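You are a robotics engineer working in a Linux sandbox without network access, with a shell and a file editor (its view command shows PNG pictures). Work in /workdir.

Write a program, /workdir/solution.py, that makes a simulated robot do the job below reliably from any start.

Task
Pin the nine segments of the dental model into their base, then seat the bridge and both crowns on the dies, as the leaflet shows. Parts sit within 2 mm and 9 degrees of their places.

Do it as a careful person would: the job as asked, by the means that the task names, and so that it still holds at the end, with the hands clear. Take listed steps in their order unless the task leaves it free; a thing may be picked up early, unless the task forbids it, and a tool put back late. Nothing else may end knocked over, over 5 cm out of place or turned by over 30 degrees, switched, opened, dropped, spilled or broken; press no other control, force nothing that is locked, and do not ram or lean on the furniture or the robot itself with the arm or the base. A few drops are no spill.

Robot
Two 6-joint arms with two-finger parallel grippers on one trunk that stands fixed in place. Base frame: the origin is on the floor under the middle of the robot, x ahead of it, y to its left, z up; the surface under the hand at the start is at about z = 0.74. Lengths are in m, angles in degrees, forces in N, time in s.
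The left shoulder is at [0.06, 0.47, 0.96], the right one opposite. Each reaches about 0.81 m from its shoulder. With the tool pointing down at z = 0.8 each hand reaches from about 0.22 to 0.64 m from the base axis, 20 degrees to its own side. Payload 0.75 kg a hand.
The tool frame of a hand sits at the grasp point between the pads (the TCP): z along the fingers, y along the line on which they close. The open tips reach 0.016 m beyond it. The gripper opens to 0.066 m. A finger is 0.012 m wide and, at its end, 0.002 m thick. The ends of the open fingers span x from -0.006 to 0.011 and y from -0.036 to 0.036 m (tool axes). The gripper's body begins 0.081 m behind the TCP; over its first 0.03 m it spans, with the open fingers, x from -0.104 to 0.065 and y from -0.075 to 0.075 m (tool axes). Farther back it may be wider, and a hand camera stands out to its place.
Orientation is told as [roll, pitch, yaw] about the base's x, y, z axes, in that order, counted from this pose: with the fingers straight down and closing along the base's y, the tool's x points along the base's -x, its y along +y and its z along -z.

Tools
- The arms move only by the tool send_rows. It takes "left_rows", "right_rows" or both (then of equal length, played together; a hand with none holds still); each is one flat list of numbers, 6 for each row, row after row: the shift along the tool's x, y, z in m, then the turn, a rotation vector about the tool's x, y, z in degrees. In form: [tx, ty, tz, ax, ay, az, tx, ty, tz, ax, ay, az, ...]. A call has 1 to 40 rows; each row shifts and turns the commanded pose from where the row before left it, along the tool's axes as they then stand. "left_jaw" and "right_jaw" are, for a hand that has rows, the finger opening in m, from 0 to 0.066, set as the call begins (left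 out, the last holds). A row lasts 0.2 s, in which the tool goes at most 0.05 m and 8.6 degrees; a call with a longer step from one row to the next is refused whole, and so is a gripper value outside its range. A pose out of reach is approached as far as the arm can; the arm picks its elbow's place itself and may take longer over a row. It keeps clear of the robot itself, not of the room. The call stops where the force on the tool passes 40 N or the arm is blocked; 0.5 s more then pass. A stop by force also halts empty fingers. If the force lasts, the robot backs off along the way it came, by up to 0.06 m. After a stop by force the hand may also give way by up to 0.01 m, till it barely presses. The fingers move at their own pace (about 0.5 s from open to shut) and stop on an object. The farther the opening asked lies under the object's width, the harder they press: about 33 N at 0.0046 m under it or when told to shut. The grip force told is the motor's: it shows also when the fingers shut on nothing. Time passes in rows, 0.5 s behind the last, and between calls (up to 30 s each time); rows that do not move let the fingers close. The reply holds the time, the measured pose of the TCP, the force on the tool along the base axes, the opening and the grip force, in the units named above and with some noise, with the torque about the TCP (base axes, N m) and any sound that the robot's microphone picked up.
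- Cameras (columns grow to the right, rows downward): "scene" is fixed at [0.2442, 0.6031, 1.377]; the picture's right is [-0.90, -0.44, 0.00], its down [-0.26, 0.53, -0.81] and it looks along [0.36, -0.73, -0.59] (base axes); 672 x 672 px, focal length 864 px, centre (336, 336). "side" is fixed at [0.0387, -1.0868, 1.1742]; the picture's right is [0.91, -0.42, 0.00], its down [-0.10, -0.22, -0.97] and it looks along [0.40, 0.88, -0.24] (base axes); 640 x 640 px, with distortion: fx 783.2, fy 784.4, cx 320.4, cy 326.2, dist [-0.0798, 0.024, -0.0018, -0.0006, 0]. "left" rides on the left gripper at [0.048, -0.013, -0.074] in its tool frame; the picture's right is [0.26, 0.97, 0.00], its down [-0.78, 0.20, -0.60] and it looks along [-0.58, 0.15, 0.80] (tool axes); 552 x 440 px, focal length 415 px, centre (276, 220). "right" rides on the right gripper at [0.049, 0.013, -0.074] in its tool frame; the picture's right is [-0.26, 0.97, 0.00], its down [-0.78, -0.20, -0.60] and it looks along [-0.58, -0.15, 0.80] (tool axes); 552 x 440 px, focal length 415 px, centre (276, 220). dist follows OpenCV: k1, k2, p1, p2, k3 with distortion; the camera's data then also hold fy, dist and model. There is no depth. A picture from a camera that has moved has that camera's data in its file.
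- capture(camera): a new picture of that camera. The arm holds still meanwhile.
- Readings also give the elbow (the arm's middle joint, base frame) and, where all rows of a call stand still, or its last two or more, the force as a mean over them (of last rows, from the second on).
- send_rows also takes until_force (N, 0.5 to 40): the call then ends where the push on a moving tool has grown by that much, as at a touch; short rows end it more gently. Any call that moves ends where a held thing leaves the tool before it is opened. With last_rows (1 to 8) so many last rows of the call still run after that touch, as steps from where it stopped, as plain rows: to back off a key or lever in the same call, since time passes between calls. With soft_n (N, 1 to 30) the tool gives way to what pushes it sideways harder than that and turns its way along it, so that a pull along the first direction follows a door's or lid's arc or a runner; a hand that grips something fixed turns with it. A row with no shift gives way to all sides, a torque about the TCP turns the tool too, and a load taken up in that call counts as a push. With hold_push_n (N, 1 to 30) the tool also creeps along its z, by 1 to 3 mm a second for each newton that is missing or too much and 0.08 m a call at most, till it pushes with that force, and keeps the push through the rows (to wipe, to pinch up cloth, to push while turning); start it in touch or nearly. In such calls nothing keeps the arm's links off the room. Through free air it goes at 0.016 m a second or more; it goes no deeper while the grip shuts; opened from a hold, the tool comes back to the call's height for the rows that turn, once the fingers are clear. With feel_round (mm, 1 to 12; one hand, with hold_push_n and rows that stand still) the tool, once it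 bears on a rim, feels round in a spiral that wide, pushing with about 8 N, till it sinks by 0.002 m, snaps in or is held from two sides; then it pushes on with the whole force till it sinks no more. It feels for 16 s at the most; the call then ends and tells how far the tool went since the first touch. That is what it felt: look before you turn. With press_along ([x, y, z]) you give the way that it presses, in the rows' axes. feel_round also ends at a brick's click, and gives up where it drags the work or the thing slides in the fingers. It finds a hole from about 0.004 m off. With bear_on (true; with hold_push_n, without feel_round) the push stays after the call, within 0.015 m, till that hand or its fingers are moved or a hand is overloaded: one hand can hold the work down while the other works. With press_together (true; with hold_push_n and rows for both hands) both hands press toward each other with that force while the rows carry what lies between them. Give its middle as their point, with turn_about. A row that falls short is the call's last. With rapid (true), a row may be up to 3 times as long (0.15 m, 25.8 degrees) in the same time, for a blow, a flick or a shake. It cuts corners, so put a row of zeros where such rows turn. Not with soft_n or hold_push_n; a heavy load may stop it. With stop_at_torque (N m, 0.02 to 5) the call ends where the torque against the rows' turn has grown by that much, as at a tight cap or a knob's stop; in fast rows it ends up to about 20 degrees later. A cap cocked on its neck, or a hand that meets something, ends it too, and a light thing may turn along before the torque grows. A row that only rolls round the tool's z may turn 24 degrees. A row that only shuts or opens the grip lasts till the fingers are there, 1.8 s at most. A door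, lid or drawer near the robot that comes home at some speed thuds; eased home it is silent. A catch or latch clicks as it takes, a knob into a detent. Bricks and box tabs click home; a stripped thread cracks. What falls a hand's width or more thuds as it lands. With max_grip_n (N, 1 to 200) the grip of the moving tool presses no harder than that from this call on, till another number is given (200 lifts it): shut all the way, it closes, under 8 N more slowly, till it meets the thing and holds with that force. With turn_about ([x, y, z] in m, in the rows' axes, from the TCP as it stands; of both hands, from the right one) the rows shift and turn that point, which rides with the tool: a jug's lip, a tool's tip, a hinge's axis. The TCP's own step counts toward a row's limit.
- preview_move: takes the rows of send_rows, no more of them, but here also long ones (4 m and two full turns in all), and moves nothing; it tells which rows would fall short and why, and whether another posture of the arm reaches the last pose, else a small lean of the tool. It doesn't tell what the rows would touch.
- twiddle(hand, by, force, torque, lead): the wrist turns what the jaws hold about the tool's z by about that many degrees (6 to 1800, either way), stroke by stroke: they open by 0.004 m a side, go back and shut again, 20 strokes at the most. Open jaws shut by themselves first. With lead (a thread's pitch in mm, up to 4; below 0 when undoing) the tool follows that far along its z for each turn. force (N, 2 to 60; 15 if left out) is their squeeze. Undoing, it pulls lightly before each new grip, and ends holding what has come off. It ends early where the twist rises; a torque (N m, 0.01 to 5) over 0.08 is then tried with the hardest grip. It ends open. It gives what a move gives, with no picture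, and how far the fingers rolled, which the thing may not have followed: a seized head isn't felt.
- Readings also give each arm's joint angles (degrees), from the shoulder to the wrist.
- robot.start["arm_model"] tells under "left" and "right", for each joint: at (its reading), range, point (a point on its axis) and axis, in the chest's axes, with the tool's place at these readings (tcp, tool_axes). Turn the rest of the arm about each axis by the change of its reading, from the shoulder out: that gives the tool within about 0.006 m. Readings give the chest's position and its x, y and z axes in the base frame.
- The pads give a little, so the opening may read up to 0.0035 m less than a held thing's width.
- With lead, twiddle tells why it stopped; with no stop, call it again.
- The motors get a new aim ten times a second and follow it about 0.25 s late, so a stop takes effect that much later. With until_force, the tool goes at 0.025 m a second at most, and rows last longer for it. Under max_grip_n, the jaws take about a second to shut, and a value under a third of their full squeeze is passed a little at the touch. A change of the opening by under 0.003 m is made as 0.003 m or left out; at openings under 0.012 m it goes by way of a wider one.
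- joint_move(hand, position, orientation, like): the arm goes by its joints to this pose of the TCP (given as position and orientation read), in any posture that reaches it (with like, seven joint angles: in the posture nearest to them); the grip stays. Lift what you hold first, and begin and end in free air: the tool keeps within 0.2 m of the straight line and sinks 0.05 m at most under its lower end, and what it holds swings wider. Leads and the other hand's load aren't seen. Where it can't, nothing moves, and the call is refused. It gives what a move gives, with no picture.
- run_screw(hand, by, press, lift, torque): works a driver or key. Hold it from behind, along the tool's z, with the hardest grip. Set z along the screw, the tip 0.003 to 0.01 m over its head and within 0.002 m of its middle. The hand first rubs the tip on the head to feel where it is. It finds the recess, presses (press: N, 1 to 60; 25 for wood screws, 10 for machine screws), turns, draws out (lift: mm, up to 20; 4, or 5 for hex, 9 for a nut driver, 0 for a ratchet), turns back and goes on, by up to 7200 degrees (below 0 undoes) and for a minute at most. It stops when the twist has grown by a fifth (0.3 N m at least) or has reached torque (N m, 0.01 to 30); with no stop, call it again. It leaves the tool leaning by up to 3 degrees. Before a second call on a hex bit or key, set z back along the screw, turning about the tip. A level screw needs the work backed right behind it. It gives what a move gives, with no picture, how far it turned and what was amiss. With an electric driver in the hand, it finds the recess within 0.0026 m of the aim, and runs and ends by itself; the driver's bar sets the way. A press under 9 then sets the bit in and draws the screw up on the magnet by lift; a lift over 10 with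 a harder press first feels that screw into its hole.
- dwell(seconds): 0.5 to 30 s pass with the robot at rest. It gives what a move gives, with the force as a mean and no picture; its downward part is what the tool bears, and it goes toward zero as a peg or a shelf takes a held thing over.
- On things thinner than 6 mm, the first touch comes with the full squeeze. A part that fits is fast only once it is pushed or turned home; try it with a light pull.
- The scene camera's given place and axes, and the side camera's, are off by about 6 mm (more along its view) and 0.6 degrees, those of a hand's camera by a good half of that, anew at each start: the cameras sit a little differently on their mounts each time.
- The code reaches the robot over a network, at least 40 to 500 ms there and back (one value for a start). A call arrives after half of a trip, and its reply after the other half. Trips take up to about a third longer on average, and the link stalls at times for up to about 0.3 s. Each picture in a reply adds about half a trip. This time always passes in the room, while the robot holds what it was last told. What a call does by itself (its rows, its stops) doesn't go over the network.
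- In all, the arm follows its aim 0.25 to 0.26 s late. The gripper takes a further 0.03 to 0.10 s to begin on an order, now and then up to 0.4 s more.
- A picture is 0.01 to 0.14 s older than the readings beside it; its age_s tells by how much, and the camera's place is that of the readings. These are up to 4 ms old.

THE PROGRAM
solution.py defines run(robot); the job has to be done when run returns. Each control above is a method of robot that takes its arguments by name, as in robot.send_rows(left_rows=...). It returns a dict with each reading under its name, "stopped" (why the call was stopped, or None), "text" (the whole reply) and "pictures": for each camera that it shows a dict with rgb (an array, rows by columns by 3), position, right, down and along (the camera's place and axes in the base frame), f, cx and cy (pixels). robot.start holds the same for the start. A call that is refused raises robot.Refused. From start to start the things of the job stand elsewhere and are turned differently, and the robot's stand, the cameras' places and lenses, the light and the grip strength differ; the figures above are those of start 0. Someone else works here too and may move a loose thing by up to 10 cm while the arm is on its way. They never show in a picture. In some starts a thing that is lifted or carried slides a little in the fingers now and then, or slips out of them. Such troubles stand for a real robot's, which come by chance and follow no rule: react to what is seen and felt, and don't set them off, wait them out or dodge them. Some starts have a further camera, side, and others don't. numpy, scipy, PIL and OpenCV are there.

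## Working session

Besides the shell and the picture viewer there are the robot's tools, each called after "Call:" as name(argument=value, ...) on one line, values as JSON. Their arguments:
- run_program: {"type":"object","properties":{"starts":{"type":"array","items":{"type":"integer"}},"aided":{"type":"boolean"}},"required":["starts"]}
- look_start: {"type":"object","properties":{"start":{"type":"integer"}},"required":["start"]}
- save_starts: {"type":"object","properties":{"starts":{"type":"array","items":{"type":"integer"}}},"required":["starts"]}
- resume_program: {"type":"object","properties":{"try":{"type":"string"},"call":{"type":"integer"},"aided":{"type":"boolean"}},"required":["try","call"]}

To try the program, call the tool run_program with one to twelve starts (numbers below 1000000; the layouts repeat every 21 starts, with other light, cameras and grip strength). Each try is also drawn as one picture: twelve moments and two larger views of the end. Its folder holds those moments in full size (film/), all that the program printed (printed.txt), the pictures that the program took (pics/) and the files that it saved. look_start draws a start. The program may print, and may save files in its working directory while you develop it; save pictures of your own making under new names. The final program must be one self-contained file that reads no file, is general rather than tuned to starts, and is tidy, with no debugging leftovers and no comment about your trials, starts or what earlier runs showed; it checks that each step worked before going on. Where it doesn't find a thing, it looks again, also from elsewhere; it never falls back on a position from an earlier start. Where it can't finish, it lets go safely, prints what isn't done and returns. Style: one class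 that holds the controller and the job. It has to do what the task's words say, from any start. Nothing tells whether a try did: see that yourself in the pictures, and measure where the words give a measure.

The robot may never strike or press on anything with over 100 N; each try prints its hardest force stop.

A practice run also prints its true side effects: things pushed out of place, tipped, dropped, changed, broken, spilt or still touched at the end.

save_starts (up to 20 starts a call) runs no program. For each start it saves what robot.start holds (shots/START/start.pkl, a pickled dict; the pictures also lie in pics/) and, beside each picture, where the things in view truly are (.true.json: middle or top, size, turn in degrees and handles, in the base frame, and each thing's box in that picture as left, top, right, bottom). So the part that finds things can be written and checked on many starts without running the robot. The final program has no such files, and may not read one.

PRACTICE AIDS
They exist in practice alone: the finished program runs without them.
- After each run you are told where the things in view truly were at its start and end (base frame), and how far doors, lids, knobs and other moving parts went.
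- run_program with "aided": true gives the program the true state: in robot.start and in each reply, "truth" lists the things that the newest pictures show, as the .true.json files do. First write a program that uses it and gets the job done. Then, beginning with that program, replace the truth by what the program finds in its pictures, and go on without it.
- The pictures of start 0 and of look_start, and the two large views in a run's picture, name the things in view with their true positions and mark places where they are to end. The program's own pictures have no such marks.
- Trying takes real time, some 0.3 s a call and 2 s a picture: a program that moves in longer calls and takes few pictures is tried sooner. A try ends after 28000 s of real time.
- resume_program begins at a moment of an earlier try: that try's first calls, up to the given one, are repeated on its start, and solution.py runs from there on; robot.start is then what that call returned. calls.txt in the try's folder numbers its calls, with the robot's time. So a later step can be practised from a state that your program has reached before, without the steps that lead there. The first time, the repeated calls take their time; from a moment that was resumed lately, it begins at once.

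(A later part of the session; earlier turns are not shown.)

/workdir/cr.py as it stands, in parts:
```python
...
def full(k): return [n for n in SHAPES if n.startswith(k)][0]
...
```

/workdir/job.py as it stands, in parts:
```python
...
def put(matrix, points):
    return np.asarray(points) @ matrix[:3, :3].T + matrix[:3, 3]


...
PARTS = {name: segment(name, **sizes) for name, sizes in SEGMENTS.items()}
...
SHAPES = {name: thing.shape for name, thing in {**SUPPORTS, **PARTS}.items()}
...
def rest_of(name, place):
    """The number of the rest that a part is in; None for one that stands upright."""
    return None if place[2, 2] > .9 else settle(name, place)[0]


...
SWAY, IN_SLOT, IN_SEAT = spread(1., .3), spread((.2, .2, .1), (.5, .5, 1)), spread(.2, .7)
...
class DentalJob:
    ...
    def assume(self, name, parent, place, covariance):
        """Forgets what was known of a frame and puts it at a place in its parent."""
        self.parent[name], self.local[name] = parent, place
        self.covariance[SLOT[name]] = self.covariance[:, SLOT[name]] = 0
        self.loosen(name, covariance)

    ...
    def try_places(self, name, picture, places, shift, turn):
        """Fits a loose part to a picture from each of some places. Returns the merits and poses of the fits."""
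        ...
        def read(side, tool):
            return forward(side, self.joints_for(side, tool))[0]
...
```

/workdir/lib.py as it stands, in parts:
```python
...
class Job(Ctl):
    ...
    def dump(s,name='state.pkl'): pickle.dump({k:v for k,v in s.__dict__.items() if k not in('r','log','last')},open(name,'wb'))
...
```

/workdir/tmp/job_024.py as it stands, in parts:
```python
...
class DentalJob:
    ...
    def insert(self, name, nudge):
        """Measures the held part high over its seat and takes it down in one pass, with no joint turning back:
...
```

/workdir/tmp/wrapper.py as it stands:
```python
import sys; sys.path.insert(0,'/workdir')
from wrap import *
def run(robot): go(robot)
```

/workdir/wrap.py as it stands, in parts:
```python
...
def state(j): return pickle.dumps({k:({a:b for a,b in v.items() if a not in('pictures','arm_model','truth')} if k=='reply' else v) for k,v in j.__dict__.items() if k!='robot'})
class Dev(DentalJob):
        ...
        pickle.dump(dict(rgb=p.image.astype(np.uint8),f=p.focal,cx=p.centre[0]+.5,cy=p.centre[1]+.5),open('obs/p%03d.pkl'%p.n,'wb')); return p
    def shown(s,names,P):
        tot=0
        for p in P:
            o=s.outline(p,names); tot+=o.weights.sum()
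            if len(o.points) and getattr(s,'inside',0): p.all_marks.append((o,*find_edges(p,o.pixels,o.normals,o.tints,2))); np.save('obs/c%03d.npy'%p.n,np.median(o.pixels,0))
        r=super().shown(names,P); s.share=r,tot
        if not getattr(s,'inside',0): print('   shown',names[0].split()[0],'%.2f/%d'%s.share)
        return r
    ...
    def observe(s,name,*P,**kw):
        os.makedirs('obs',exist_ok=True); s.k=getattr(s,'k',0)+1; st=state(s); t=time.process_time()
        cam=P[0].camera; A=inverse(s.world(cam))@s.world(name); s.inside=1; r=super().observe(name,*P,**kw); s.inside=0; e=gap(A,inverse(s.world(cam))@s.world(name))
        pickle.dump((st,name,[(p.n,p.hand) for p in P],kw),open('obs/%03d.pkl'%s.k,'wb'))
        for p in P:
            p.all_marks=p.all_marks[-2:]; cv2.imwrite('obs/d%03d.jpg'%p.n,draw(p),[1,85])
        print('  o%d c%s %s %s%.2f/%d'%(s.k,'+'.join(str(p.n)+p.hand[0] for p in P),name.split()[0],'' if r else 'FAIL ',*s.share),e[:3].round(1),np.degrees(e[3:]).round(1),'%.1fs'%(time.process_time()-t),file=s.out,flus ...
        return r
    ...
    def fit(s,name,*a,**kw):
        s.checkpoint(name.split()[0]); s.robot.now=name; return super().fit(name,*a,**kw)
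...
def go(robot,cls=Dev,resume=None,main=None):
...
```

```bash
cd /workdir; sed -n 1400,1670p job.py
```

```text
            allowance = np.clip(allowance - .5 * miss, -1, 1)
        raise Trouble(f'the fingers get no hold on the {name}')

    def take(self, name):
        """Picks a part up that has just been looked at."""
        plan, support = self.plan_grip(name), self.parent[name]
        print('   cost', plan.cost)
        if plan.cost > AWKWARD and support == PARTS[name].support and support not in self.turned:
            self.turn_support(support)
            self.locate(name)
            plan = self.plan_grip(name)
        if plan.cost > HOPELESS:
            plan = self.plan_detour(name)
        print('   plan', plan.hand, plan.cost, rest_of(name, self.world(name)), plan.grip.width, *[[np.degrees(np.arctan2(T[1, 2], T[0, 2])).round(), np.degrees(np.arccos(-T[2, 2]) * -np.sign(T[2, 0])).round()] for T in (self.world(name) @ plan.grip.tool, self.seat_of(name) @ plan.grip.tool)])
        hand = self.hand = plan.hand
        self.close_on(name, plan.grip)
        self.hand_over(name, hand)
        self.loosen(name, spread(.6, .3))
        self.slacken(name, 3)
        self.lift(hand, 30)
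        if self.opening(hand) < EMPTY or not self.follow(name, [self.capture(hand)]):
            raise Trouble(f'the {name} is not in the hand')

    def grip_on(self, name):
        """The grip in which a part is held."""
        return SimpleNamespace(cost=0., tool=inverse(self.local[name]), width=self.opening(self.hand) + PAD_GIVE)

    def can_set(self, name):
        """Tells whether a part can go into its seat the way it is held."""
        grip = self.grip_on(name)
        return self.reaching(self.hand, grip, self.seat_of(name)) + self.crowding(name, grip, self.obstacles(name)) < 2 * HOPELESS

    def lay_down(self, name):
        """Lets a held part go just over the bench."""
        hand, plan = self.hand, self.plan_lay(name, [(self.hand, self.grip_on(name))])
        print('   lay', plan.cost, rest_of(name, plan.rest), put(plan.rest, SHAPES[name].middle), np.degrees(np.arccos(-plan.tool[2, 2]) * -np.sign(plan.tool[2, 0])))
        self.travel(hand, raised(plan.tool, 20))
        for height in (8, 0):
            self.move(hand, raised(plan.tool, height), learn=True)
        self.assume_lying(name, plan.rest, 10, 20)
        self.set_jaws(hand, plan.grip.width + 14)
        self.lift(hand, 45)

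    def seat_of(self, name):
        """Where a part is to end; crowns follow their dies, which have some play."""
        shifts = [put(self.world(die), stump(die)) - put(self.seat_of(die), stump(die)) for die in PARTS[name].dies]
        return at(*np.mean(shifts or [np.zeros(3)], 0)) @ self.world('base') @ PARTS[name].seat

    def look_at_seat(self, name, degrees):
        """Measures a part and the base with both cameras. Returns the part's twist from its seat."""
        pictures = [self.capture(hand) for hand in (self.hand, OTHER[self.hand])]
        self.slacken(name, degrees)
        for picture in pictures[::-1]:
            self.observe('base', picture)
        if not self.follow(name, pictures):
            raise Trouble(f'the {name} is not to be seen at its seat')
        twist = gap(self.seat_of(name), self.world(name))
        print('   at seat', twist[:3], np.degrees(twist[3:]))
        return twist

    def away(self, name):
        """The direction in which a part's seat is free."""
        return self.seat_of(name)[:3, 0] * PARTS[name].free_side

    def tool_over_seat(self, name, height, aside=0.):
        """The tool pose that holds a part over its seat, so far away from the segment before it."""
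        return at(*(height * UP + aside * self.away(name))) @ self.seat_of(name) @ inverse(self.local[name])

    def feet_errors(self, name):
        """How far a held part's pins or mouths are from the middles of what takes them."""
        return put(self.world(name), PARTS[name].feet) - put(raised(self.seat_of(name), PARTS[name].depth), PARTS[name].feet)

    def slant(self, name):
        """Where a held part goes for each mm that it sinks by the shoulder alone, and that joint's turn for it."""
        rate = self.rates(self.hand, put(self.world(name), PARTS[name].feet[0]))[:3, 1]
        return rate / -rate[2], -1 / rate[2]

    def aim(self, name, nudge):
        """Strokes down to just over the seat till the part would go in by the shoulder alone; tells whether it would."""
        part, hand = PARTS[name], self.hand
        mouth = put(self.seat_of(name), part.feet.mean(0) + part.depth * UP)
        way = self.way_up(hand, self.tool_over_seat(name, part.depth), mouth, STROKE * (UP + DRIFT * self.away(name)))
        margin, looked = 4., False
        for count in range(24):
            slant = self.slant(name)[0]
            tool = at(*(nudge - slant * (HOVER + .5))) @ self.tool_over_seat(name, part.depth - .5 + margin, .15 + .6 * margin)
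            error = self.stroke(hand, tool, way)
            if not margin and (not looked or error > 2):
                self.look_at_seat(name, 2)
                self.order(self.robot.dwell, seconds=.5)
                looked = True
            errors = self.feet_errors(name)
            height = errors[0, 2]
            misses = np.linalg.norm((errors + slant * (height + .5) - nudge - .15 * self.away(name))[:, :2], axis=1)
            print('   aim', margin, (errors + slant * (height + .5) - nudge).ravel()[:2], misses, 'height %.1f' % height)
            if not margin and height < 3 and misses[0] < .4 + .01 * count and misses.max() < .6 + .01 * count:
                return True
            margin = min(error, 4) * (error > 1.5)
        return False

    def enter(self, name):
        """Lowers an aimed part by the shoulder alone, a path that is known exactly; tells whether it went in."""
        for _ in range(3):
            height = self.feet_errors(name)[0, 2]
            self.turn_joints(self.hand, np.eye(6)[1] * self.slant(name)[1] * (height + 2.5))
            now = self.feet_errors(name)[0, 2]
            print('   enter', self.feet_errors(name).ravel())
            if now < -1.3 or height - now < .3 and now < .2:
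                break
        self.look_at_seat(name, 2)
        return self.feet_errors(name)[0, 2] < -1

    def sink(self, name):
        """Lowers an entered part as far as the fingers have room; tells whether it is deep enough to be let go."""
        part, hand = PARTS[name], self.hand
        room = release_height(self.tool_over_seat(name, 0), self.opening(hand) + PAD_GIVE, cloud(self.things(), 2))
        lowest = np.clip(room, .3 * part.depth, .5 * part.depth)
        print('   room', room)
        for _ in range(3):
            twist = gap(self.seat_of(name), self.world(name))
            if twist[2] < lowest + 1:
                break
            held = put(self.world(hand), NIB)
            shift = put(self.tool_over_seat(name, lowest), NIB) - held
            rates = self.rates(hand, held)[:3, 1:3]
            self.turn_joints(hand, np.r_[0, np.linalg.lstsq(rates, shift, rcond=None)[0], 0, 0, 0])
            if twist[2] - self.look_at_seat(name, 2)[2] < .4:
                break
        twist = gap(self.seat_of(name), self.world(name))
        return twist[2] < .68 * part.depth and np.degrees(np.linalg.norm(twist[3:])) < 10

    def watch(self, name, tool):
        """Brings the free hand to where it sees a part's seat while the other works there."""
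        eye = put(tool, self.local[self.hand + ' camera'][:3, 3])
        view = self.plan_view(OTHER[self.hand], name, raised(self.seat_of(name), 2), (5, 18, 30), eye, tool)
        self.travel(OTHER[self.hand], view, 66)

    def set_down(self, name):
        """Puts a held part into its seat and lets it go."""
        part, hand = PARTS[name], self.hand
        self.watch(name, self.tool_over_seat(name, 2))
        self.travel(hand, self.tool_over_seat(name, part.depth + 22, 5))
        for attempt in range(8):
            self.look_at_seat(name, 3)
            nudge = .4 * (attempt > 1) * np.array([np.cos(2.4 * attempt), np.sin(2.4 * attempt), 0])
            if self.aim(name, nudge) and self.enter(name) and self.sink(name):
                break
            height = gap(self.seat_of(name), self.world(name))[2]
            if height < part.depth - 2:
                self.move(hand, raised(self.world(hand), part.depth + 2 - height))
            self.move(hand, at(*(18 * UP + 4 * self.away(name))) @ self.world(hand))
        else:
            raise Trouble(f'the {name} does not go in')
        print('   free', gap(self.seat_of(name), self.world(name))[2])
        self.hand_over(name, 'base')
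        self.set_jaws(hand, loosened(self.opening(hand) + PAD_GIVE))
        self.lift(hand, 30)
        self.set_jaws(hand, 40)

    def is_seated(self, name):
        """Has the watching hand look where a part that was let go over its seat has come to rest."""
        part, last = PARTS[name], self.local[name]
        pictures = [self.capture(OTHER[self.hand])]
        self.assume(name, 'base', part.seat, spread(3, 5))
        self.observe('base', *pictures)
        guesses = [(part.seat, spread((.4, .4, .6), 1.5)), (last, spread((1, 1, 3), 4 * part.give)),
                   (last, spread(3, 12 * part.give))]
        limits = dict(least=.25, enough=.6, handicap=.25) if part.dies else dict(handicap=.07)
        if (not self.best_fit(name, pictures, lambda guess: self.assume(name, 'base', *guess), guesses, **limits)
                or any(self.stump_shows(die, *pictures) for die in part.dies)):
            raise Trouble(f'the {name} is not to be seen at its seat')
        twist = gap(self.seat_of(name), self.world(name))
        print('   SEATED', name, twist[:3], np.degrees(twist[3:]))
        return np.linalg.norm(twist[:3]) < 1.6 and np.degrees(np.linalg.norm(twist[3:])) < 7.5

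    def press(self, name):
        """Pushes a part that stands proud home with the shut fingers."""
        hand, corners = self.hand, PARTS[name].shape.points
        top = corners[corners[:, 2] > corners[:, 2].max() - 1.5]
        top = top[np.linalg.norm(top - top.mean(0), axis=1).argmin()] if np.ptp(top[:, 0]) > 12 else top.mean(0)
        touch, home = (pose(aimed(bearing(hand, place[:3, 3]), 35), put(place, top)) @ at(*-NIB)
                       for place in (self.world(name), self.seat_of(name)))
        self.watch(name, home)
        self.travel(hand, raised(touch, 15), 0)
        for tool in (raised(touch, 9), raised(touch, 4), raised(home, -2)):
            self.move(hand, tool)
        self.lift(hand, 35)
        self.set_jaws(hand, 40)

    def gets_home(self, name):
        """Tells whether a part at its seat is home, if need be after a push."""
        if self.is_seated(name):
            return True
        if np.hypot(*gap(self.seat_of(name), self.world(name))[:2]) > 2.5:
            return False
        self.press(name)
        return self.is_seated(name)

    def recover(self, name):
        """Gets the hand clear after a step that did not work, and finds out whether it still holds the part."""
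        part, hand = PARTS[name], self.hand
        held = self.parent[name] == hand and self.opening(hand) > EMPTY
        if not held:
            self.set_jaws(hand, max(self.opening(hand), 14))
            if self.parent[name] == hand:
                self.assume(name, part.support, part.slot, IN_SLOT)
        if self.lowest(hand, self.world(hand)) < CRUISE - 5:
            self.lift(hand, 30)
        if held:
            self.slacken(name, 10)
            self.follow(name, [self.capture(hand)])

    def fit(self, name):
        """Brings a part into its seat, going on from wherever a step that did not work has left it."""
        self.mishaps, upsets = 0, 0
        for _ in range(16):
            try:
                if upsets:
                    self.recover(name)
                if self.parent[name] not in SIDE:
                    self.locate(name)
                    if self.parent[name] == 'base':
                        self.watch(name, self.world(self.hand))
                        if self.gets_home(name):
                            return
                    upsets = 0
                    self.take(name)
                if upsets < 3 and self.can_set(name):
                    self.set_down(name)
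                    if self.gets_home(name):
                        return
                else:
                    self.lay_down(name)
                upsets = 0
            except Trouble as trouble:
                print(f'Trying again: {trouble}.')
                self.mishaps, upsets = self.mishaps + 1, upsets + 1
                if self.mishaps > 8:
                    break
        raise Trouble(f'the {name} could not be fitted')

    def withdraw(self, hand):
        """Lays down what a hand still holds, and takes the hand clear."""
        for name in PARTS:
            if self.parent.get(name) == hand and self.opening(hand) > EMPTY:
                self.lay_down(name)
        self.travel(hand, self.lookout(hand), 66)

    def run(self):
        try:
            self.prepare()
            for name in PARTS:
                self.fit(name)
                self.assume(name, 'base', PARTS[name].seat, IN_SEAT)
                self.done.add(name)
        except Trouble as trouble:
            print(f'Giving up: {trouble}.')
        for hand in SIDE:
            try:
                self.withdraw(hand)
            except Trouble as trouble:
                print(f'The {hand} hand is not clear: {trouble}.')
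        missing = [name for name in PARTS if name not in self.done]
        print('Not done: ' + ', '.join(missing) + '.' if missing else 'All twelve parts are seated.')


def run(robot):
    DentalJob(robot).run()
```

```bash
cd /workdir; sed -n 760,840p job.py; cat sm.py; cat lg.sh; cat ed.py; cat v.py; cp tmp/wrapper.py solution.py
```

```text
                scores += (np.tanh(contrast / .3).clip(-.3) * in_view(picture, moved, 0)).mean(1) / len(views)
            best = guesses[np.argsort(-scores)[:40]]
            scatter = np.linalg.cholesky(np.linalg.inv(2 * np.eye(6) + stiffness / (.4 * radius) ** 2))
            guesses = np.vstack([best, np.repeat(best, 20, 0) + self.random.standard_normal((800, 6)) @ scatter.T])
        return self.covariance @ twists.T @ np.linalg.solve(root.T, best[0])

    def shown(self, names, pictures):
        """The share of the named things' outlines that the pictures show where they are expected."""
        found = total = 0.
        for picture in pictures:
            outline = self.outline(picture, names)
            if len(outline.points):
                misses, sharp = find_edges(picture, outline.pixels, outline.normals, outline.tints, 2)
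                found += outline.weights @ (sharp & (np.abs(misses) < 1))
                total += outline.weights.sum()
        return found / max(total, 20)

    def weigh_edges(self, picture, names, reach, correction):
        """What the edges near the outlines tell of the estimate's errors: an information matrix and vector."""
        information, pull = np.zeros_like(self.covariance), np.zeros(len(self.covariance))
        outline = self.outline(picture, names)
        if not len(outline.points):
            return information, pull
        misses, sharp = find_edges(picture, outline.pixels, outline.normals, outline.tints, reach)
        weights = outline.weights * sharp / (1 + (misses / (.3 * reach + .1)) ** 2) ** 2 / .5 ** 2
        for name in set(outline.names):
            mine = outline.names == name
            rows = outline.slopes[mine] @ (self.twists(name) - self.twists(picture.camera))
            # Blur and tint may swell or shift an outline as a whole, which tells nothing of its pose.
            bias = np.c_[np.ones(mine.sum()), outline.normals[mine]]
            weighted = weights[mine, None] * bias
            taken_up = np.linalg.solve(bias.T @ weighted + np.diag(np.array([.3, .15, .15]) ** -2), weighted.T)
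            weighing = weights[mine] * rows.T - rows.T @ weighted @ taken_up
            information += weighing @ rows
            pull += weighing @ (misses[mine] + rows @ correction)
        return information, pull

    def observe(self, name, *pictures, least=.5):
        """Fits a thing, and the parts on it, to the pictures. Returns the share of the outline that was found;
        with less than the least share the estimate stays as it was and 0 is returned."""
        names = [name] + [part for part in PARTS if self.parent.get(part) == name]
        before = self.snapshot()
        correction = self.search(names, pictures)
        for reach in (4, 3, 2, 2, 2):
            self.restore(before, correction)
            information, pull = map(sum, zip(*(self.weigh_edges(each, names, reach, correction) for each in pictures)))
            covariance = np.linalg.solve(np.eye(len(pull)) + self.covariance @ information, self.covariance)
            correction = covariance @ pull
        self.restore(before, correction)
        self.covariance = (covariance + covariance.T) / 2
        share = self.shown(names, pictures)
        if share < least:
            self.restore(before)
        return share * (share >= least)

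    def best_fit(self, name, pictures, suppose, options, least=.5, enough=.8, handicap=0.):
        """Supposes one option after another and fits a thing to the pictures, till a fit is good enough. Keeps the
        best fit, giving later ones a handicap, and returns its share."""
        before = self.snapshot()
        best = -np.inf, 0., before
        for number, option in enumerate(options):
            self.restore(before)
            suppose(option)
            share = self.observe(name, *pictures, least=least)
            if share and share - handicap * number > best[0]:
                best = share - handicap * number, share, self.snapshot()
            if share > enough:
                break
        self.restore(best[2])
        return best[1]

    def follow(self, name, pictures):
        """Fits a thing to the pictures; if they don't agree well, allows for its having moved farther."""
        if name in SUPPORTS:
            limits = dict(least=.4, enough=.6, handicap=.09)
        else:
            limits = dict(least=.3, enough=.7, handicap=.08) if PARTS[name].dies else dict(handicap=.035)
        return self.best_fit(name, pictures, lambda degrees: self.slacken(name, degrees), (0, 5, 14), **limits)

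    def stump_shows(self, die, picture):
        """Tells whether the colour of a die's stump is seen where a crown should hide it."""
"""sm.py runs: one line per part"""
import sys,glob,re
ALL='-a' in sys.argv
for run in sys.argv[1:]:
  for d in sorted(glob.glob(f'runs/{run}*')):
    T=open(d+'/full.txt').read(); print(d[5:],*[l for l in T.split('== ')[0].split('\n') if 'FAIL' in l or '##' in l or '!!' in l or 'Giving' in l])
    short=[]
    for blk in T.split('== ')[1:]:
        L=blk.split('\n'); out=L[0].split()[0]+'@'+L[0].split()[2]; n=0
        for l in L[1:]:
            s=l.split()
            if not s: continue
            f=[float(x) for x in re.findall(r'-?\d+\.\d*(?:e-?\d+)?',l)]
            if s[0]=='width': out+=' w%.1f/%.1f'%tuple(f[:2])
            elif s[0]=='grip': out+=' g'
            elif s[0]=='aim': n+=1; last=f
            elif s[0]=='enter':
                if n: out+=' | a%d(%.1f,%.1f)'%(n,last[1],last[2]); n=0
                out+=' e%.1f'%f[2]
            elif s[0]=='at': seat=f
            elif s[0]=='room': out+=' IN(%.1f,%.1f) r%.1f'%(seat[0],seat[1],f[0])
            elif s[0]=='free': out+=' rel%.1f'%f[0]
            elif s[0]=='SEATED': out+=' S[%.1f %.1f %.1f|%.0f %.0f %.0f]'%tuple(f[:6])
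            elif s[0]=='!!' or s[0]=='##' or 'Trouble:' in l or s[0] in('Trying','Giving') or 'Error' in l: out+=' <'+l.strip()[:110]+'>'
        tries=out.count('|')-out.count('S['); odd='<' in out or tries>2 or out.count(' g')>3 or out.count(' w')!=1 or out.count('S[')!=1
        if odd or ALL: print('  ',out+(' a%d..'%n if n else ''))
        else: short.append('%s%d/%d'%(L[0][:2],out.count(' g'),tries))
    print('   ok:',*short)
#!/bin/bash
# lg.sh run part [part2]: compact log of a part
awk -v p="== $2" 'index($0,"== ")==1{on=index($0,p)==1} on' runs/$1/full.txt | grep -v "^  File\|^    [a-z~^]\+[ .(_~^]" | sed -E 's/ +/ /g; s/ [0-9.]+s$//; s/\[ /[/g; s/ \]/]/g' | awk '/^ m[0-9]/{printf "%s;",$0;m=1;next} {if(m)print "";m=0;print}'
class Ed:
    def __enter__(s): s.t=open('job.py').read(); return s
    def __exit__(s,e,*a):
        if e is None: open('job.py','w').write(s.t)
    def rep(s,a,b):
        assert s.t.count(a)==1,(s.t.count(a),a); s.t=s.t.replace(a,b)
    def between(s,a,b,new):
        assert s.t.count(a)==1,(s.t.count(a),a); i=s.t.index(a); k=s.t.index(b,i+1); s.t=s.t[:i]+new+s.t[k:]
"""v.py run scale half n1 n2 ... : crops of observed pictures round their marks (r prefix = raw)"""
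import sys,glob,pickle,cv2,numpy as np
from sheet import sheet
run,sc,half=sys.argv[1],float(sys.argv[2]),int(sys.argv[3]); d=glob.glob(f'/workdir/runs/{run}')[0]; ims=[]; cols=4
A=[a for a in sys.argv[4:] if not a.startswith('c')]; cols=int(([a[1:] for a in sys.argv[4:] if a.startswith('c')] or [4])[0])
for a in A:
    n=int(a.lstrip('r')); raw=cv2.resize(pickle.load(open(f'{d}/obs/p{n:03d}.pkl','rb'))['rgb'][...,::-1],None,fx=2,fy=2,interpolation=cv2.INTER_CUBIC); im=cv2.imread(f'{d}/obs/d{n:03d}.jpg')
    if im is None: im=raw
    try: c=np.load(f'{d}/obs/c{n:03d}.npy')*2
    except Exception: c=np.array([552,290])
    x,y=np.clip(c.astype(int),2*half,[1104-2*half,880-2*half]); ims.append((raw if a[0]=='r' else im)[y-2*half:y+2*half,x-2*half:x+2*half])
sheet(ims,'/workdir/tmp/a.png',cols,sc/2,labels=A)
```

Call:
run_program(starts=[22,23,24,26], aided=true)

```text
start 22: the program ran to its end; ended at 954 s after 1012 calls; force stops 0; side effects: none; picture: runs/042_start22/film.png
truly, at the start (base frame, m): front teeth segment middle [0.59, 0.222, 0.768], turned -106.0 degrees; canine segment middle [0.574, 0.178, 0.768], turned -106.0 degrees; premolar segment middle [0.407, -0.116, 0.768], turned -86.0 degrees; blue die middle [0.416, -0.225, 0.767], turned -86.0 degrees; green die middle [0.564, 0.145, 0.767], turned -106.0 degrees; purple die middle [0.41, -0.151, 0.767], turned -86.0 degrees; bare ridge segment middle [0.418, -0.258, 0.763], turned -86.0 degrees; red die middle [0.601, 0.27, 0.767], turned -106.0 degrees; back molar segment middle [0.413, -0.187, 0.767], turned -86.0 degrees; gold crown middle [0.577, -0.194, 0.75], turned -114.0 degrees; white crown middle [0.541, -0.277, 0.75], turned -114.0 degrees; silver bridge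 middle [0.559, -0.236, 0.75], turned -24.0 degrees; die stand middle [0.413, -0.187, 0.751], turned -86.0 degrees; mixing tile middle [0.559, -0.235, 0.743], turned -114.0 degrees; die stand middle [0.582, 0.207, 0.751], turned -106.0 degrees; leaflet middle [0.773, -0.014, 0.873], turned -87.0 degrees
truly, at the end (base frame, m): front teeth segment middle [0.517, -0.033, 0.79], turned -75.0 degrees; canine segment middle [0.523, -0.014, 0.79], turned -143.0 degrees; premolar segment middle [0.533, -0.009, 0.79], turned -158.0 degrees; blue die middle [0.546, -0.004, 0.789], turned -168.0 degrees; green die middle [0.559, -0.003, 0.789], turned -175.0 degrees; purple die middle [0.53, -0.05, 0.789], turned -27.0 degrees; bare ridge segment middle [0.537, -0.053, 0.785], turned -19.0 degrees; red die middle [0.546, -0.056, 0.789], turned -12.0 degrees; back molar segment middle [0.56, -0.058, 0.789], turned -3.0 degrees; gold crown middle [0.546, -0.004, 0.803], turned -168.0 degrees; white crown middle [0.558, -0.003, 0.803], turned -174.0 degrees; silver bridge middle [0.539, -0.053, 0.803], turned -19.0 degrees; die stand middle [0.411, -0.188, 0.751], turned -86.0 degrees; die stand middle [0.562, 0.208, 0.751], turned -94.0 degrees; mixing tile middle [0.559, -0.235, 0.743], turned -114.0 degrees
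All twelve parts are seated. cpu 154

start 23: the program ran to its end; ended at 942 s after 986 calls; force stops 0; side effects: none; picture: runs/042_start23/film.png
truly, at the start (base frame, m): front teeth segment middle [0.546, 0.183, 0.768], turned -96.0 degrees; canine segment middle [0.538, 0.137, 0.768], turned -96.0 degrees; premolar segment middle [0.444, -0.173, 0.768], turned -86.0 degrees; blue die middle [0.452, -0.282, 0.767], turned -86.0 degrees; green die middle [0.534, 0.103, 0.767], turned -96.0 degrees; purple die middle [0.446, -0.209, 0.767], turned -86.0 degrees; bare ridge segment middle [0.454, -0.316, 0.763], turned -86.0 degrees; red die middle [0.548, 0.232, 0.767], turned -96.0 degrees; back molar segment middle [0.449, -0.245, 0.767], turned -86.0 degrees; gold crown middle [0.544, -0.187, 0.75], turned -98.0 degrees; white crown middle [0.533, -0.276, 0.75], turned -98.0 degrees; silver bridge middle [0.539, -0.232, 0.75], turned -8.0 degrees; die stand middle [0.449, -0.244, 0.751], turned -86.0 degrees; mixing tile middle [0.539, -0.232, 0.743], turned -98.0 degrees; die stand middle [0.541, 0.167, 0.751], turned -96.0 degrees; leaflet middle [0.71, 0.125, 0.873], turned -91.0 degrees
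truly, at the end (base frame, m): front teeth segment middle [0.517, -0.033, 0.79], turned -75.0 degrees; canine segment middle [0.523, -0.014, 0.79], turned -144.0 degrees; premolar segment middle [0.533, -0.009, 0.79], turned -157.0 degrees; blue die middle [0.546, -0.005, 0.789], turned -167.0 degrees; green die middle [0.558, -0.003, 0.789], turned -175.0 degrees; purple die middle [0.53, -0.05, 0.789], turned -27.0 degrees; bare ridge segment middle [0.537, -0.053, 0.785], turned -19.0 degrees; red die middle [0.546, -0.056, 0.789], turned -12.0 degrees; back molar segment middle [0.56, -0.057, 0.789], turned -3.0 degrees; gold crown middle [0.546, -0.005, 0.803], turned -167.0 degrees; white crown middle [0.558, -0.003, 0.803], turned -175.0 degrees; silver bridge middle [0.539, -0.053, 0.803], turned -19.0 degrees; die stand middle [0.448, -0.245, 0.751], turned -86.0 degrees; die stand middle [0.54, 0.168, 0.751], turned -97.0 degrees; mixing tile middle [0.539, -0.232, 0.743], turned -98.0 degrees; leaflet middle [0.71, 0.125, 0.873], turned -91.0 degrees
All twelve parts are seated. cpu 129

start 24: the program ran to its end; ended at 980 s after 1032 calls; force stops 0; side effects: none; picture: runs/042_start24/film.png
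truly, at the start (base frame, m): front teeth segment middle [0.441, 0.126, 0.768], turned -118.0 degrees; canine segment middle [0.416, 0.086, 0.768], turned -118.0 degrees; premolar segment middle [0.401, -0.168, 0.768], turned -71.0 degrees; blue die middle [0.437, -0.272, 0.767], turned -71.0 degrees; green die middle [0.4, 0.056, 0.767], turned -118.0 degrees; purple die middle [0.413, -0.202, 0.767], turned -71.0 degrees; bare ridge segment middle [0.448, -0.304, 0.763], turned -71.0 degrees; red die middle [0.461, 0.17, 0.767], turned -118.0 degrees; back molar segment middle [0.425, -0.236, 0.767], turned -71.0 degrees; gold crown middle [0.604, -0.192, 0.75], turned -106.0 degrees; white crown middle [0.58, -0.279, 0.75], turned -106.0 degrees; silver bridge middle [0.592, -0.236, 0.75], turned -16.0 degrees; die stand middle [0.43, 0.113, 0.751], turned -118.0 degrees; die stand middle [0.425, -0.236, 0.751], turned -71.0 degrees; mixing tile middle [0.592, -0.236, 0.743], turned -106.0 degrees
truly, at the end (base frame, m): front teeth segment middle [0.517, -0.033, 0.79], turned -75.0 degrees; canine segment middle [0.523, -0.015, 0.79], turned -144.0 degrees; premolar segment middle [0.533, -0.009, 0.79], turned -158.0 degrees; blue die middle [0.546, -0.005, 0.789], turned -168.0 degrees; green die middle [0.558, -0.003, 0.789], turned -176.0 degrees; purple die middle [0.53, -0.05, 0.789], turned -27.0 degrees; bare ridge segment middle [0.537, -0.053, 0.785], turned -19.0 degrees; red die middle [0.546, -0.056, 0.789], turned -12.0 degrees; back molar segment middle [0.56, -0.057, 0.789], turned -3.0 degrees; gold crown middle [0.546, -0.005, 0.803], turned -170.0 degrees; white crown middle [0.558, -0.003, 0.803], turned -176.0 degrees; silver bridge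 middle [0.539, -0.053, 0.803], turned -19.0 degrees; die stand middle [0.429, 0.114, 0.751], turned -118.0 degrees; die stand middle [0.424, -0.236, 0.751], turned -70.0 degrees; mixing tile middle [0.592, -0.236, 0.743], turned -106.0 degrees
All twelve parts are seated. cpu 142

start 26: the program ran to its end; ended at 1021 s after 994 calls; force stops 0; side effects: none; picture: runs/042_start26/film.png
truly, at the start (base frame, m): front teeth segment middle [0.399, 0.18, 0.768], turned -53.0 degrees; canine segment middle [0.425, 0.142, 0.768], turned -53.0 degrees; premolar segment middle [0.378, -0.136, 0.768], turned -81.0 degrees; blue die middle [0.396, -0.244, 0.767], turned -81.0 degrees; green die middle [0.445, 0.114, 0.767], turned -53.0 degrees; purple die middle [0.384, -0.171, 0.767], turned -81.0 degrees; bare ridge segment middle [0.401, -0.277, 0.763], turned -81.0 degrees; red die middle [0.367, 0.217, 0.767], turned -53.0 degrees; back molar segment middle [0.39, -0.207, 0.767], turned -81.0 degrees; gold crown middle [0.533, -0.115, 0.75], turned -124.0 degrees; white crown middle [0.483, -0.19, 0.75], turned -124.0 degrees; silver bridge middle [0.508, -0.153, 0.75], turned -34.0 degrees; die stand middle [0.39, -0.207, 0.751], turned -81.0 degrees; die stand middle [0.406, 0.166, 0.751], turned -53.0 degrees; mixing tile middle [0.508, -0.153, 0.743], turned -124.0 degrees
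truly, at the end (base frame, m): front teeth segment middle [0.517, -0.033, 0.79], turned -75.0 degrees; canine segment middle [0.523, -0.015, 0.79], turned -143.0 degrees; premolar segment middle [0.533, -0.009, 0.79], turned -157.0 degrees; blue die middle [0.546, -0.004, 0.789], turned -168.0 degrees; green die middle [0.558, -0.003, 0.789], turned -176.0 degrees; purple die middle [0.53, -0.05, 0.789], turned -27.0 degrees; bare ridge segment middle [0.537, -0.053, 0.785], turned -19.0 degrees; red die middle [0.546, -0.056, 0.789], turned -12.0 degrees; back molar segment middle [0.56, -0.057, 0.789], turned -4.0 degrees; gold crown middle [0.546, -0.005, 0.803], turned -170.0 degrees; white crown middle [0.557, -0.003, 0.803], turned -174.0 degrees; silver bridge middle [0.539, -0.053, 0.803], turned -19.0 degrees; die stand middle [0.405, 0.168, 0.751], turned -53.0 degrees; die stand middle [0.389, -0.207, 0.751], turned -81.0 degrees; mixing tile middle [0.508, -0.153, 0.743], turned -124.0 degrees
All twelve parts are seated. cpu 124
```

```bash
cd /workdir; python sm.py 042; cp job.py tmp/job_042.py; grep -v "^ *print('   " job.py > solution.py; python -c "import solution"; grep -n "print" solution.py
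```

```text
042_start22   o21 c51l left FAIL 0.10/354 [0. 0. 0.] [0. 0. 0.] 0.4s   o22 c51l left FAIL 0.06/324 [0. 0. 0.] [0. 0. 0.] 0.4s   o23 c51l left FAIL 0.31/362 [0. 0. 0.] [0. 0. 0.] 0.4s   o24 c51l left FAIL 0.26/352 [0. 0. 0.] [0. 0. 0.] 0.4s
   canine@124 g w5.0/7.2 | a2(0.3,0.4) e-3.0 IN(-0.1,-0.6) r7.6 | a2(-0.1,0.1) e0.3 e-0.1 e-0.1 | a7(0.4,0.2) e-0.8 e-0.7 | a3(-0.1,0.4) e-2.4 IN(0.0,-0.6) r7.3 <!! 258 joint_move {'stopped': 'stopped (left hand): the held thing left the tool; the commanded pose is now th> <Trying again: a move was stopped (stopped (left hand): the held thing left the tool; the commanded pose is now> S[0.1 -0.1 0.1|-0 0 0]
   red@557 <## turning left stand 563> <## moved 577 left stand (array([578., 208., 751.]), -102.0) -> [573. 207. 751.] -100.0 0> <## moved 578 left stand (array([573., 207., 751.]), -100.0) -> [568. 207. 751.] -98.0 0> <## moved 579 left stand (array([568., 207., 751.]), -98.0) -> [563. 208. 751.] -95.0 0> g g w5.3/6.3 | a4(-0.1,0.2) e-2.1 IN(-0.6,0.4) r0.0 rel3.7 S[0.2 -0.0 -0.2|1 0 1]
   silver@797 g w9.1/10.0 | a3(0.0,0.3) e-1.2 e-4.8 IN(-0.6,-0.8) r0.0 rel0.3 S[-0.0 0.6 -1.6|-1 1 1] <## pressing silver bridge 856> S[0.1 0.4 0.3|0 -0 -0]
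   ok: fr1/1 pu1/1 pr1/1 ba1/1 bl1/1 gr1/1 ba1/1 go1/1 wh2/1
042_start23   o3 c5l left FAIL 0.73/266 [0. 0. 0.] [0. 0. 0.] 0.3s
   green@592 g w8.6/6.4 g g w8.6/6.4 g g w5.1/6.4 | a4(0.2,0.4) e-2.9 IN(0.4,-0.7) r1.8 rel2.9 S[-0.3 0.0 0.0|-0 0 1]
   ok: fr2/1 ca1/1 pu1/1 pr1/1 ba1/1 bl1/1 re1/1 ba3/1 si3/1 go1/1 wh1/1
042_start24
   back@687 g w8.4/10.3 | a7(0.4,-0.2) e-0.5 e-0.6 | a3(0.1,0.2) e0.2 e0.1 | a3(0.1,-0.3) e-1.9 IN(-0.3,-0.2) r0.0 rel3.7 S[0.1 -0.0 0.0|-1 0 0]
   ok: fr1/1 ca1/1 pu2/2 pr1/1 ba1/1 bl1/2 re2/1 gr1/1 si2/1 go1/1 wh1/1
042_start26
   gold@831 g g g g w9.2/10.1 | a3(0.1,0.4) e-1.9 IN(0.6,-0.0) r0.1 rel2.0 S[-0.0 0.4 -0.1|-0 0 -0]
   ok: fr1/1 ca1/1 pu2/1 pr1/1 ba1/1 bl1/1 re2/1 gr3/1 ba1/1 si1/1 wh1/1
847:        """Where a support's footprint shows best in the picture, laid flat on the bench."""
1623:                print(f'Trying again: {trouble}.')
1644:            print(f'Giving up: {trouble}.')
1649:                print(f'The {hand} hand is not clear: {trouble}.')
1651:        print('Not done: ' + ', '.join(missing) + '.' if missing else 'All twelve parts are seated.')
```

Call:
run_program(starts=[27])

```text
start 27: the program ran to its end; ended at 1101 s after 1011 calls; force stops 0; side effects: none; picture: runs/043_start27/film.png
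truly, at the start (base frame, m): front teeth segment middle [0.405, 0.154, 0.768], turned -79.0 degrees; canine segment middle [0.411, 0.108, 0.768], turned -79.0 degrees; premolar segment middle [0.397, -0.096, 0.768], turned -71.0 degrees; blue die middle [0.432, -0.2, 0.767], turned -71.0 degrees; green die middle [0.418, 0.074, 0.767], turned -79.0 degrees; purple die middle [0.408, -0.13, 0.767], turned -71.0 degrees; bare ridge segment middle [0.443, -0.232, 0.763], turned -71.0 degrees; red die middle [0.393, 0.201, 0.767], turned -79.0 degrees; back molar segment middle [0.42, -0.164, 0.767], turned -71.0 degrees; gold crown middle [0.564, -0.168, 0.75], turned -115.0 degrees; white crown middle [0.525, -0.249, 0.75], turned -115.0 degrees; silver bridge middle [0.545, -0.209, 0.75], turned -25.0 degrees; die stand middle [0.406, 0.138, 0.751], turned -79.0 degrees; die stand middle [0.42, -0.164, 0.751], turned -71.0 degrees; mixing tile middle [0.544, -0.209, 0.743], turned -115.0 degrees
truly, at the end (base frame, m): front teeth segment middle [0.517, -0.033, 0.79], turned -75.0 degrees; canine segment middle [0.523, -0.014, 0.79], turned -144.0 degrees; premolar segment middle [0.533, -0.009, 0.79], turned -157.0 degrees; blue die middle [0.546, -0.005, 0.789], turned -168.0 degrees; green die middle [0.558, -0.003, 0.789], turned -176.0 degrees; purple die middle [0.53, -0.05, 0.789], turned -27.0 degrees; bare ridge segment middle [0.537, -0.053, 0.785], turned -19.0 degrees; red die middle [0.546, -0.056, 0.789], turned -12.0 degrees; back molar segment middle [0.56, -0.058, 0.789], turned -4.0 degrees; gold crown middle [0.546, -0.005, 0.803], turned -168.0 degrees; white crown middle [0.557, -0.003, 0.803], turned -173.0 degrees; silver bridge middle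 [0.539, -0.053, 0.803], turned -20.0 degrees; die stand middle [0.405, 0.138, 0.751], turned -78.0 degrees; die stand middle [0.418, -0.166, 0.751], turned -72.0 degrees; mixing tile middle [0.544, -0.209, 0.743], turned -115.0 degrees
All twelve parts are seated.
```

```bash
cd /workdir; for r in 040_start14 040_start17 034_start6 039_start19; do echo $r; tail -n 2 runs/$r/calls.txt | cut -c1-100; tail -n 4 runs/$r/full.txt | cut -c1-200; done; cat d1.py | head -40; cat dv.py | head -70
```

```text
040_start14
724 885.0 s joint_move
725 886.4 s dwell
   shown green 0.00/87
Trying again: the green die is not where it was.
Giving up: the green die could not be fitted.
Not done: green die, back molar segment, silver bridge, gold crown, white crown.
040_start17
685 754.1 s joint_move
686 755.3 s dwell
   shown green 0.00/87
Trying again: the green die is not where it was.
Giving up: the green die could not be fitted.
Not done: green die, back molar segment, silver bridge, gold crown, white crown.
034_start6
416 419.2 s send_rows
417 420.6 s joint_move
   shown premolar 0.00/91
Trying again: the premolar segment is not where it was.
Giving up: the premolar segment could not be fitted.
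Not done: premolar segment, bare ridge segment, blue die, red die, green die, back molar segment, silver bridge, gold crown, white crown.
039_start19
622 621.5 s joint_move
623 622.7 s dwell
Trying again: a pose is out of the right arm's reach.
Giving up: the bare ridge segment could not be fitted.
    m616 r [-0.7 -0.3 -0.3] 0.2
Not done: bare ridge segment, blue die, red die, green die, back molar segment, silver bridge, gold crown, white crown.
from dv import *
def data(run):
    out=[]
    for tag,h,n,st,seen,tr in pickle.load(open(f'runs/{run}/D.pkl','rb')):
        j=DentalJob.__new__(DentalJob); j.__dict__.update(pickle.loads(st))
        out.append(SimpleNamespace(tag=tag,hand=h,n=n,j=j,seen=seen,truth=tr,p=picture(pickle.load(open(f'runs/{run}/obs/p{n:03d}.pkl','rb')),h)))
    return out
def mont(ims,cols,f='tmp/a.png'):
    ims=list(ims); ims+=[ims[0]*0]*(-len(ims)%cols)
    cv2.imwrite(f,np.vstack([np.hstack(ims[i:i+cols]) for i in range(0,len(ims),cols)]))
if __name__=='__main__':
    D=data('041_start25'); L=[d for d in D if d.tag.startswith('look')]; print([(d.tag,d.hand) for d in L])
    mont([cv2.resize(d.p.image[::-1,::-1,::-1].astype(np.uint8),None,fx=.8,fy=.8,interpolation=cv2.INTER_AREA) for d in L],4)
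    ims=[]
    for d in D:
        if not d.tag.startswith('look'):
            c=d.seen[d.tag][0]; u=project(d.p,put(inverse(d.j.world(d.p.camera)),c)); im=cv2.getRectSubPix(d.p.image,(130,130),tuple(map(float,u)))
            ims.append(cv2.resize(im[::-1,::-1,::-1].astype(np.uint8),None,fx=2,fy=2,interpolation=cv2.INTER_CUBIC))
    mont(ims,6,'tmp/b.png')
import pickle,json,glob,time,sys,os
from job import *
np.set_printoptions(precision=2,suppress=True,linewidth=200)
def truth(L): return {(('left stand' if t['centre'][1]>0 else 'right stand') if t['name']=='die stand' else 'tile' if t['name']=='mixing tile' else t['name']):t for t in L}
def things(n):
    t={}
    for f in glob.glob(f'/workdir/shots/{n}/pics/*.true.json'): t.update(truth(json.load(open(f))['things']))
    return t
def offline(n=0): return DentalJob(SimpleNamespace(start=pickle.load(open(f'/workdir/shots/{n}/start.pkl','rb'))))
def furnish(j,t):
    j.assume('base',None,at(540,-30,783.7),spread(1,1))
    for k in ('left stand','right stand','tile'): j.assume(k,None,at(t[k]['centre'][0]*1e3,t[k]['centre'][1]*1e3,SUPPORTS[k].top,t[k]['yaw']),spread(1,1))
    for k,p in PARTS.items(): j.assume(k,p.support,p.slot,spread(.2,.5))
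def angles(T):
    z=T[:3,2]; return round(np.degrees(np.arctan2(z[1],z[0]))),round(np.degrees(np.arccos(-z[2])))
def show(T): return np.r_[T[:3,3],Rotation.from_matrix(T[:3,:3]).as_euler('xyz',degrees=True)]
def draw(p,k=2):
    im=cv2.resize(p.image[...,::-1].astype(np.uint8),None,fx=k,fy=k,interpolation=cv2.INTER_CUBIC)
    for o,m,f in getattr(p,'all_marks',[]) or ([p.marks] if hasattr(p,'marks') else []):
        for (u,v),ok in zip(o.pixels,f&(np.abs(m)<1)): cv2.circle(im,(int(((u+.5)*k-.5)*8),int(((v+.5)*k-.5)*8)),5,(0,255,0) if ok else (0,0,255),-1,cv2.LINE_AA,3)
    return im
def picture(shot,hand): return SimpleNamespace(hand=hand,camera=hand+' camera',image=shot['rgb'].astype(np.float32),focal=shot['f'],centre=np.array([shot['cx'],shot['cy']])-.5,size=np.array(shot['rgb'].shape[1::-1]))
```

```bash
cd /workdir; cat >> wrap.py <<'E'
def go_on(robot,run,tag='end',count=1,cls=Dev,before=None):
    """resume at a checkpoint of a run and fit the next parts"""
    d=f'/workdir/runs/{run}'
    n=int(open(d+'/calls.txt').readlines()[-1].split()[0]) if tag=='end' else int([l for l in open(d+'/full.txt') if l.startswith('== '+tag+' ')][0].split()[3])
    def main(j):
        j.__dict__.setdefault('hand','right'); j.__dict__.setdefault('mishaps',0); j.__dict__.setdefault('turned',set()); j.k=0
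        if before: before(j)
        for name in [p for p in PARTS if p not in j.done][:count]:
            j.fit(name); j.assume(name,'base',PARTS[name].seat,IN_SEAT); j.done.add(name)
        print('resumed parts done')
    go(robot,cls,(f'{d}/ck_{tag}.pkl',n),main)
E
python - <<'E'
import re
t=open('wrap.py').read()
t=t.replace("""        os.makedirs('obs',exist_ok=True); s.k=getattr""","""        if s.quiet: return super().observe(name,*P,**kw)
        os.makedirs('obs',exist_ok=True); s.k=getattr""")
t=t.replace("""    def shown(s,names,P):
""","""    def try_places(s,name,p,places,*a):
        pickle.dump((state(s),name,[(p.n,p.hand)],(places,a)),open('obs/t%03d.pkl'%p.n,'wb')); s.quiet=True; t=time.process_time(); m,F=super().try_places(name,p,places,*a); s.quiet=False
        i=np.argsort(-m)[:4]; print('   tried c%d'%p.n,len(places),'%.0fs'%(time.process_time()-t),[(rest_of(name,F[k]),round(m[k],1)) for k in i],put(F[i[0]],SHAPES[name].middle).round(),'true',s.robot.seen.get(name)); return m,F
    def odd_spots(s,name): print('  ## searching',name,s.robot.n); yield from super().odd_spots(name)
    def lay_down(s,name): print('  ## laying',name,s.robot.n); super().lay_down(name)
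    def shown(s,names,P):
        if s.quiet: return super().shown(names,P)
""")
open('wrap.py','w').write(t)
E
cat > solution.py <<'E'
import sys; sys.path.insert(0,'/workdir')
from wrap import *
def run(robot): go_on(robot,'040_start14')
E
```

```text
(no output)
```

Call:
resume_program(try="040_start14", call=725, aided=true)

```text
start 14: the program ran to its end; ended at 2024 s after 683 calls; force stops 0; side effects: none; picture: runs/044_start14/film.png
truly, at the start (base frame, m): front teeth segment middle [0.433, 0.151, 0.768], turned -85.0 degrees; canine segment middle [0.434, 0.105, 0.768], turned -85.0 degrees; premolar segment middle [0.452, -0.143, 0.768], turned -63.0 degrees; blue die middle [0.502, -0.24, 0.767], turned -63.0 degrees; green die middle [0.437, 0.07, 0.767], turned -85.0 degrees; purple die middle [0.468, -0.175, 0.767], turned -63.0 degrees; bare ridge segment middle [0.518, -0.27, 0.763], turned -63.0 degrees; red die middle [0.425, 0.2, 0.767], turned -85.0 degrees; back molar segment middle [0.485, -0.207, 0.767], turned -63.0 degrees; gold crown middle [0.596, -0.201, 0.75], turned -78.0 degrees; white crown middle [0.614, -0.289, 0.75], turned -78.0 degrees; silver bridge middle [0.606, -0.244, 0.75], turned 12.0 degrees; die stand middle [0.431, 0.135, 0.751], turned -85.0 degrees; die stand middle [0.485, -0.206, 0.751], turned -63.0 degrees; mixing tile middle [0.605, -0.245, 0.743], turned -78.0 degrees; leaflet middle [0.768, 0.02, 0.873], turned -86.0 degrees
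truly, at the end (base frame, m): front teeth segment middle [0.517, -0.033, 0.79], turned -75.0 degrees; canine segment middle [0.523, -0.015, 0.79], turned -143.0 degrees; premolar segment middle [0.533, -0.009, 0.79], turned -160.0 degrees; blue die middle [0.546, -0.005, 0.789], turned -168.0 degrees; green die middle [0.402, -0.423, 0.746], turned 94.0 degrees; purple die middle [0.53, -0.05, 0.789], turned -27.0 degrees; bare ridge segment middle [0.537, -0.053, 0.786], turned -19.0 degrees; red die middle [0.546, -0.056, 0.789], turned -12.0 degrees; back molar segment middle [0.484, -0.207, 0.767], turned -63.0 degrees; gold crown middle [0.596, -0.201, 0.75], turned -78.0 degrees; white crown middle [0.614, -0.289, 0.75], turned -78.0 degrees; silver bridge middle [0.606, -0.244, 0.75], turned 12.0 degrees; die stand middle [0.484, -0.207, 0.751], turned -63.0 degrees; mixing tile middle [0.605, -0.245, 0.743], turned -78.0 degrees; die stand middle [0.43, 0.136, 0.751], turned -85.0 degrees
job.Trouble: the green die could not be fitted cpu 343
```

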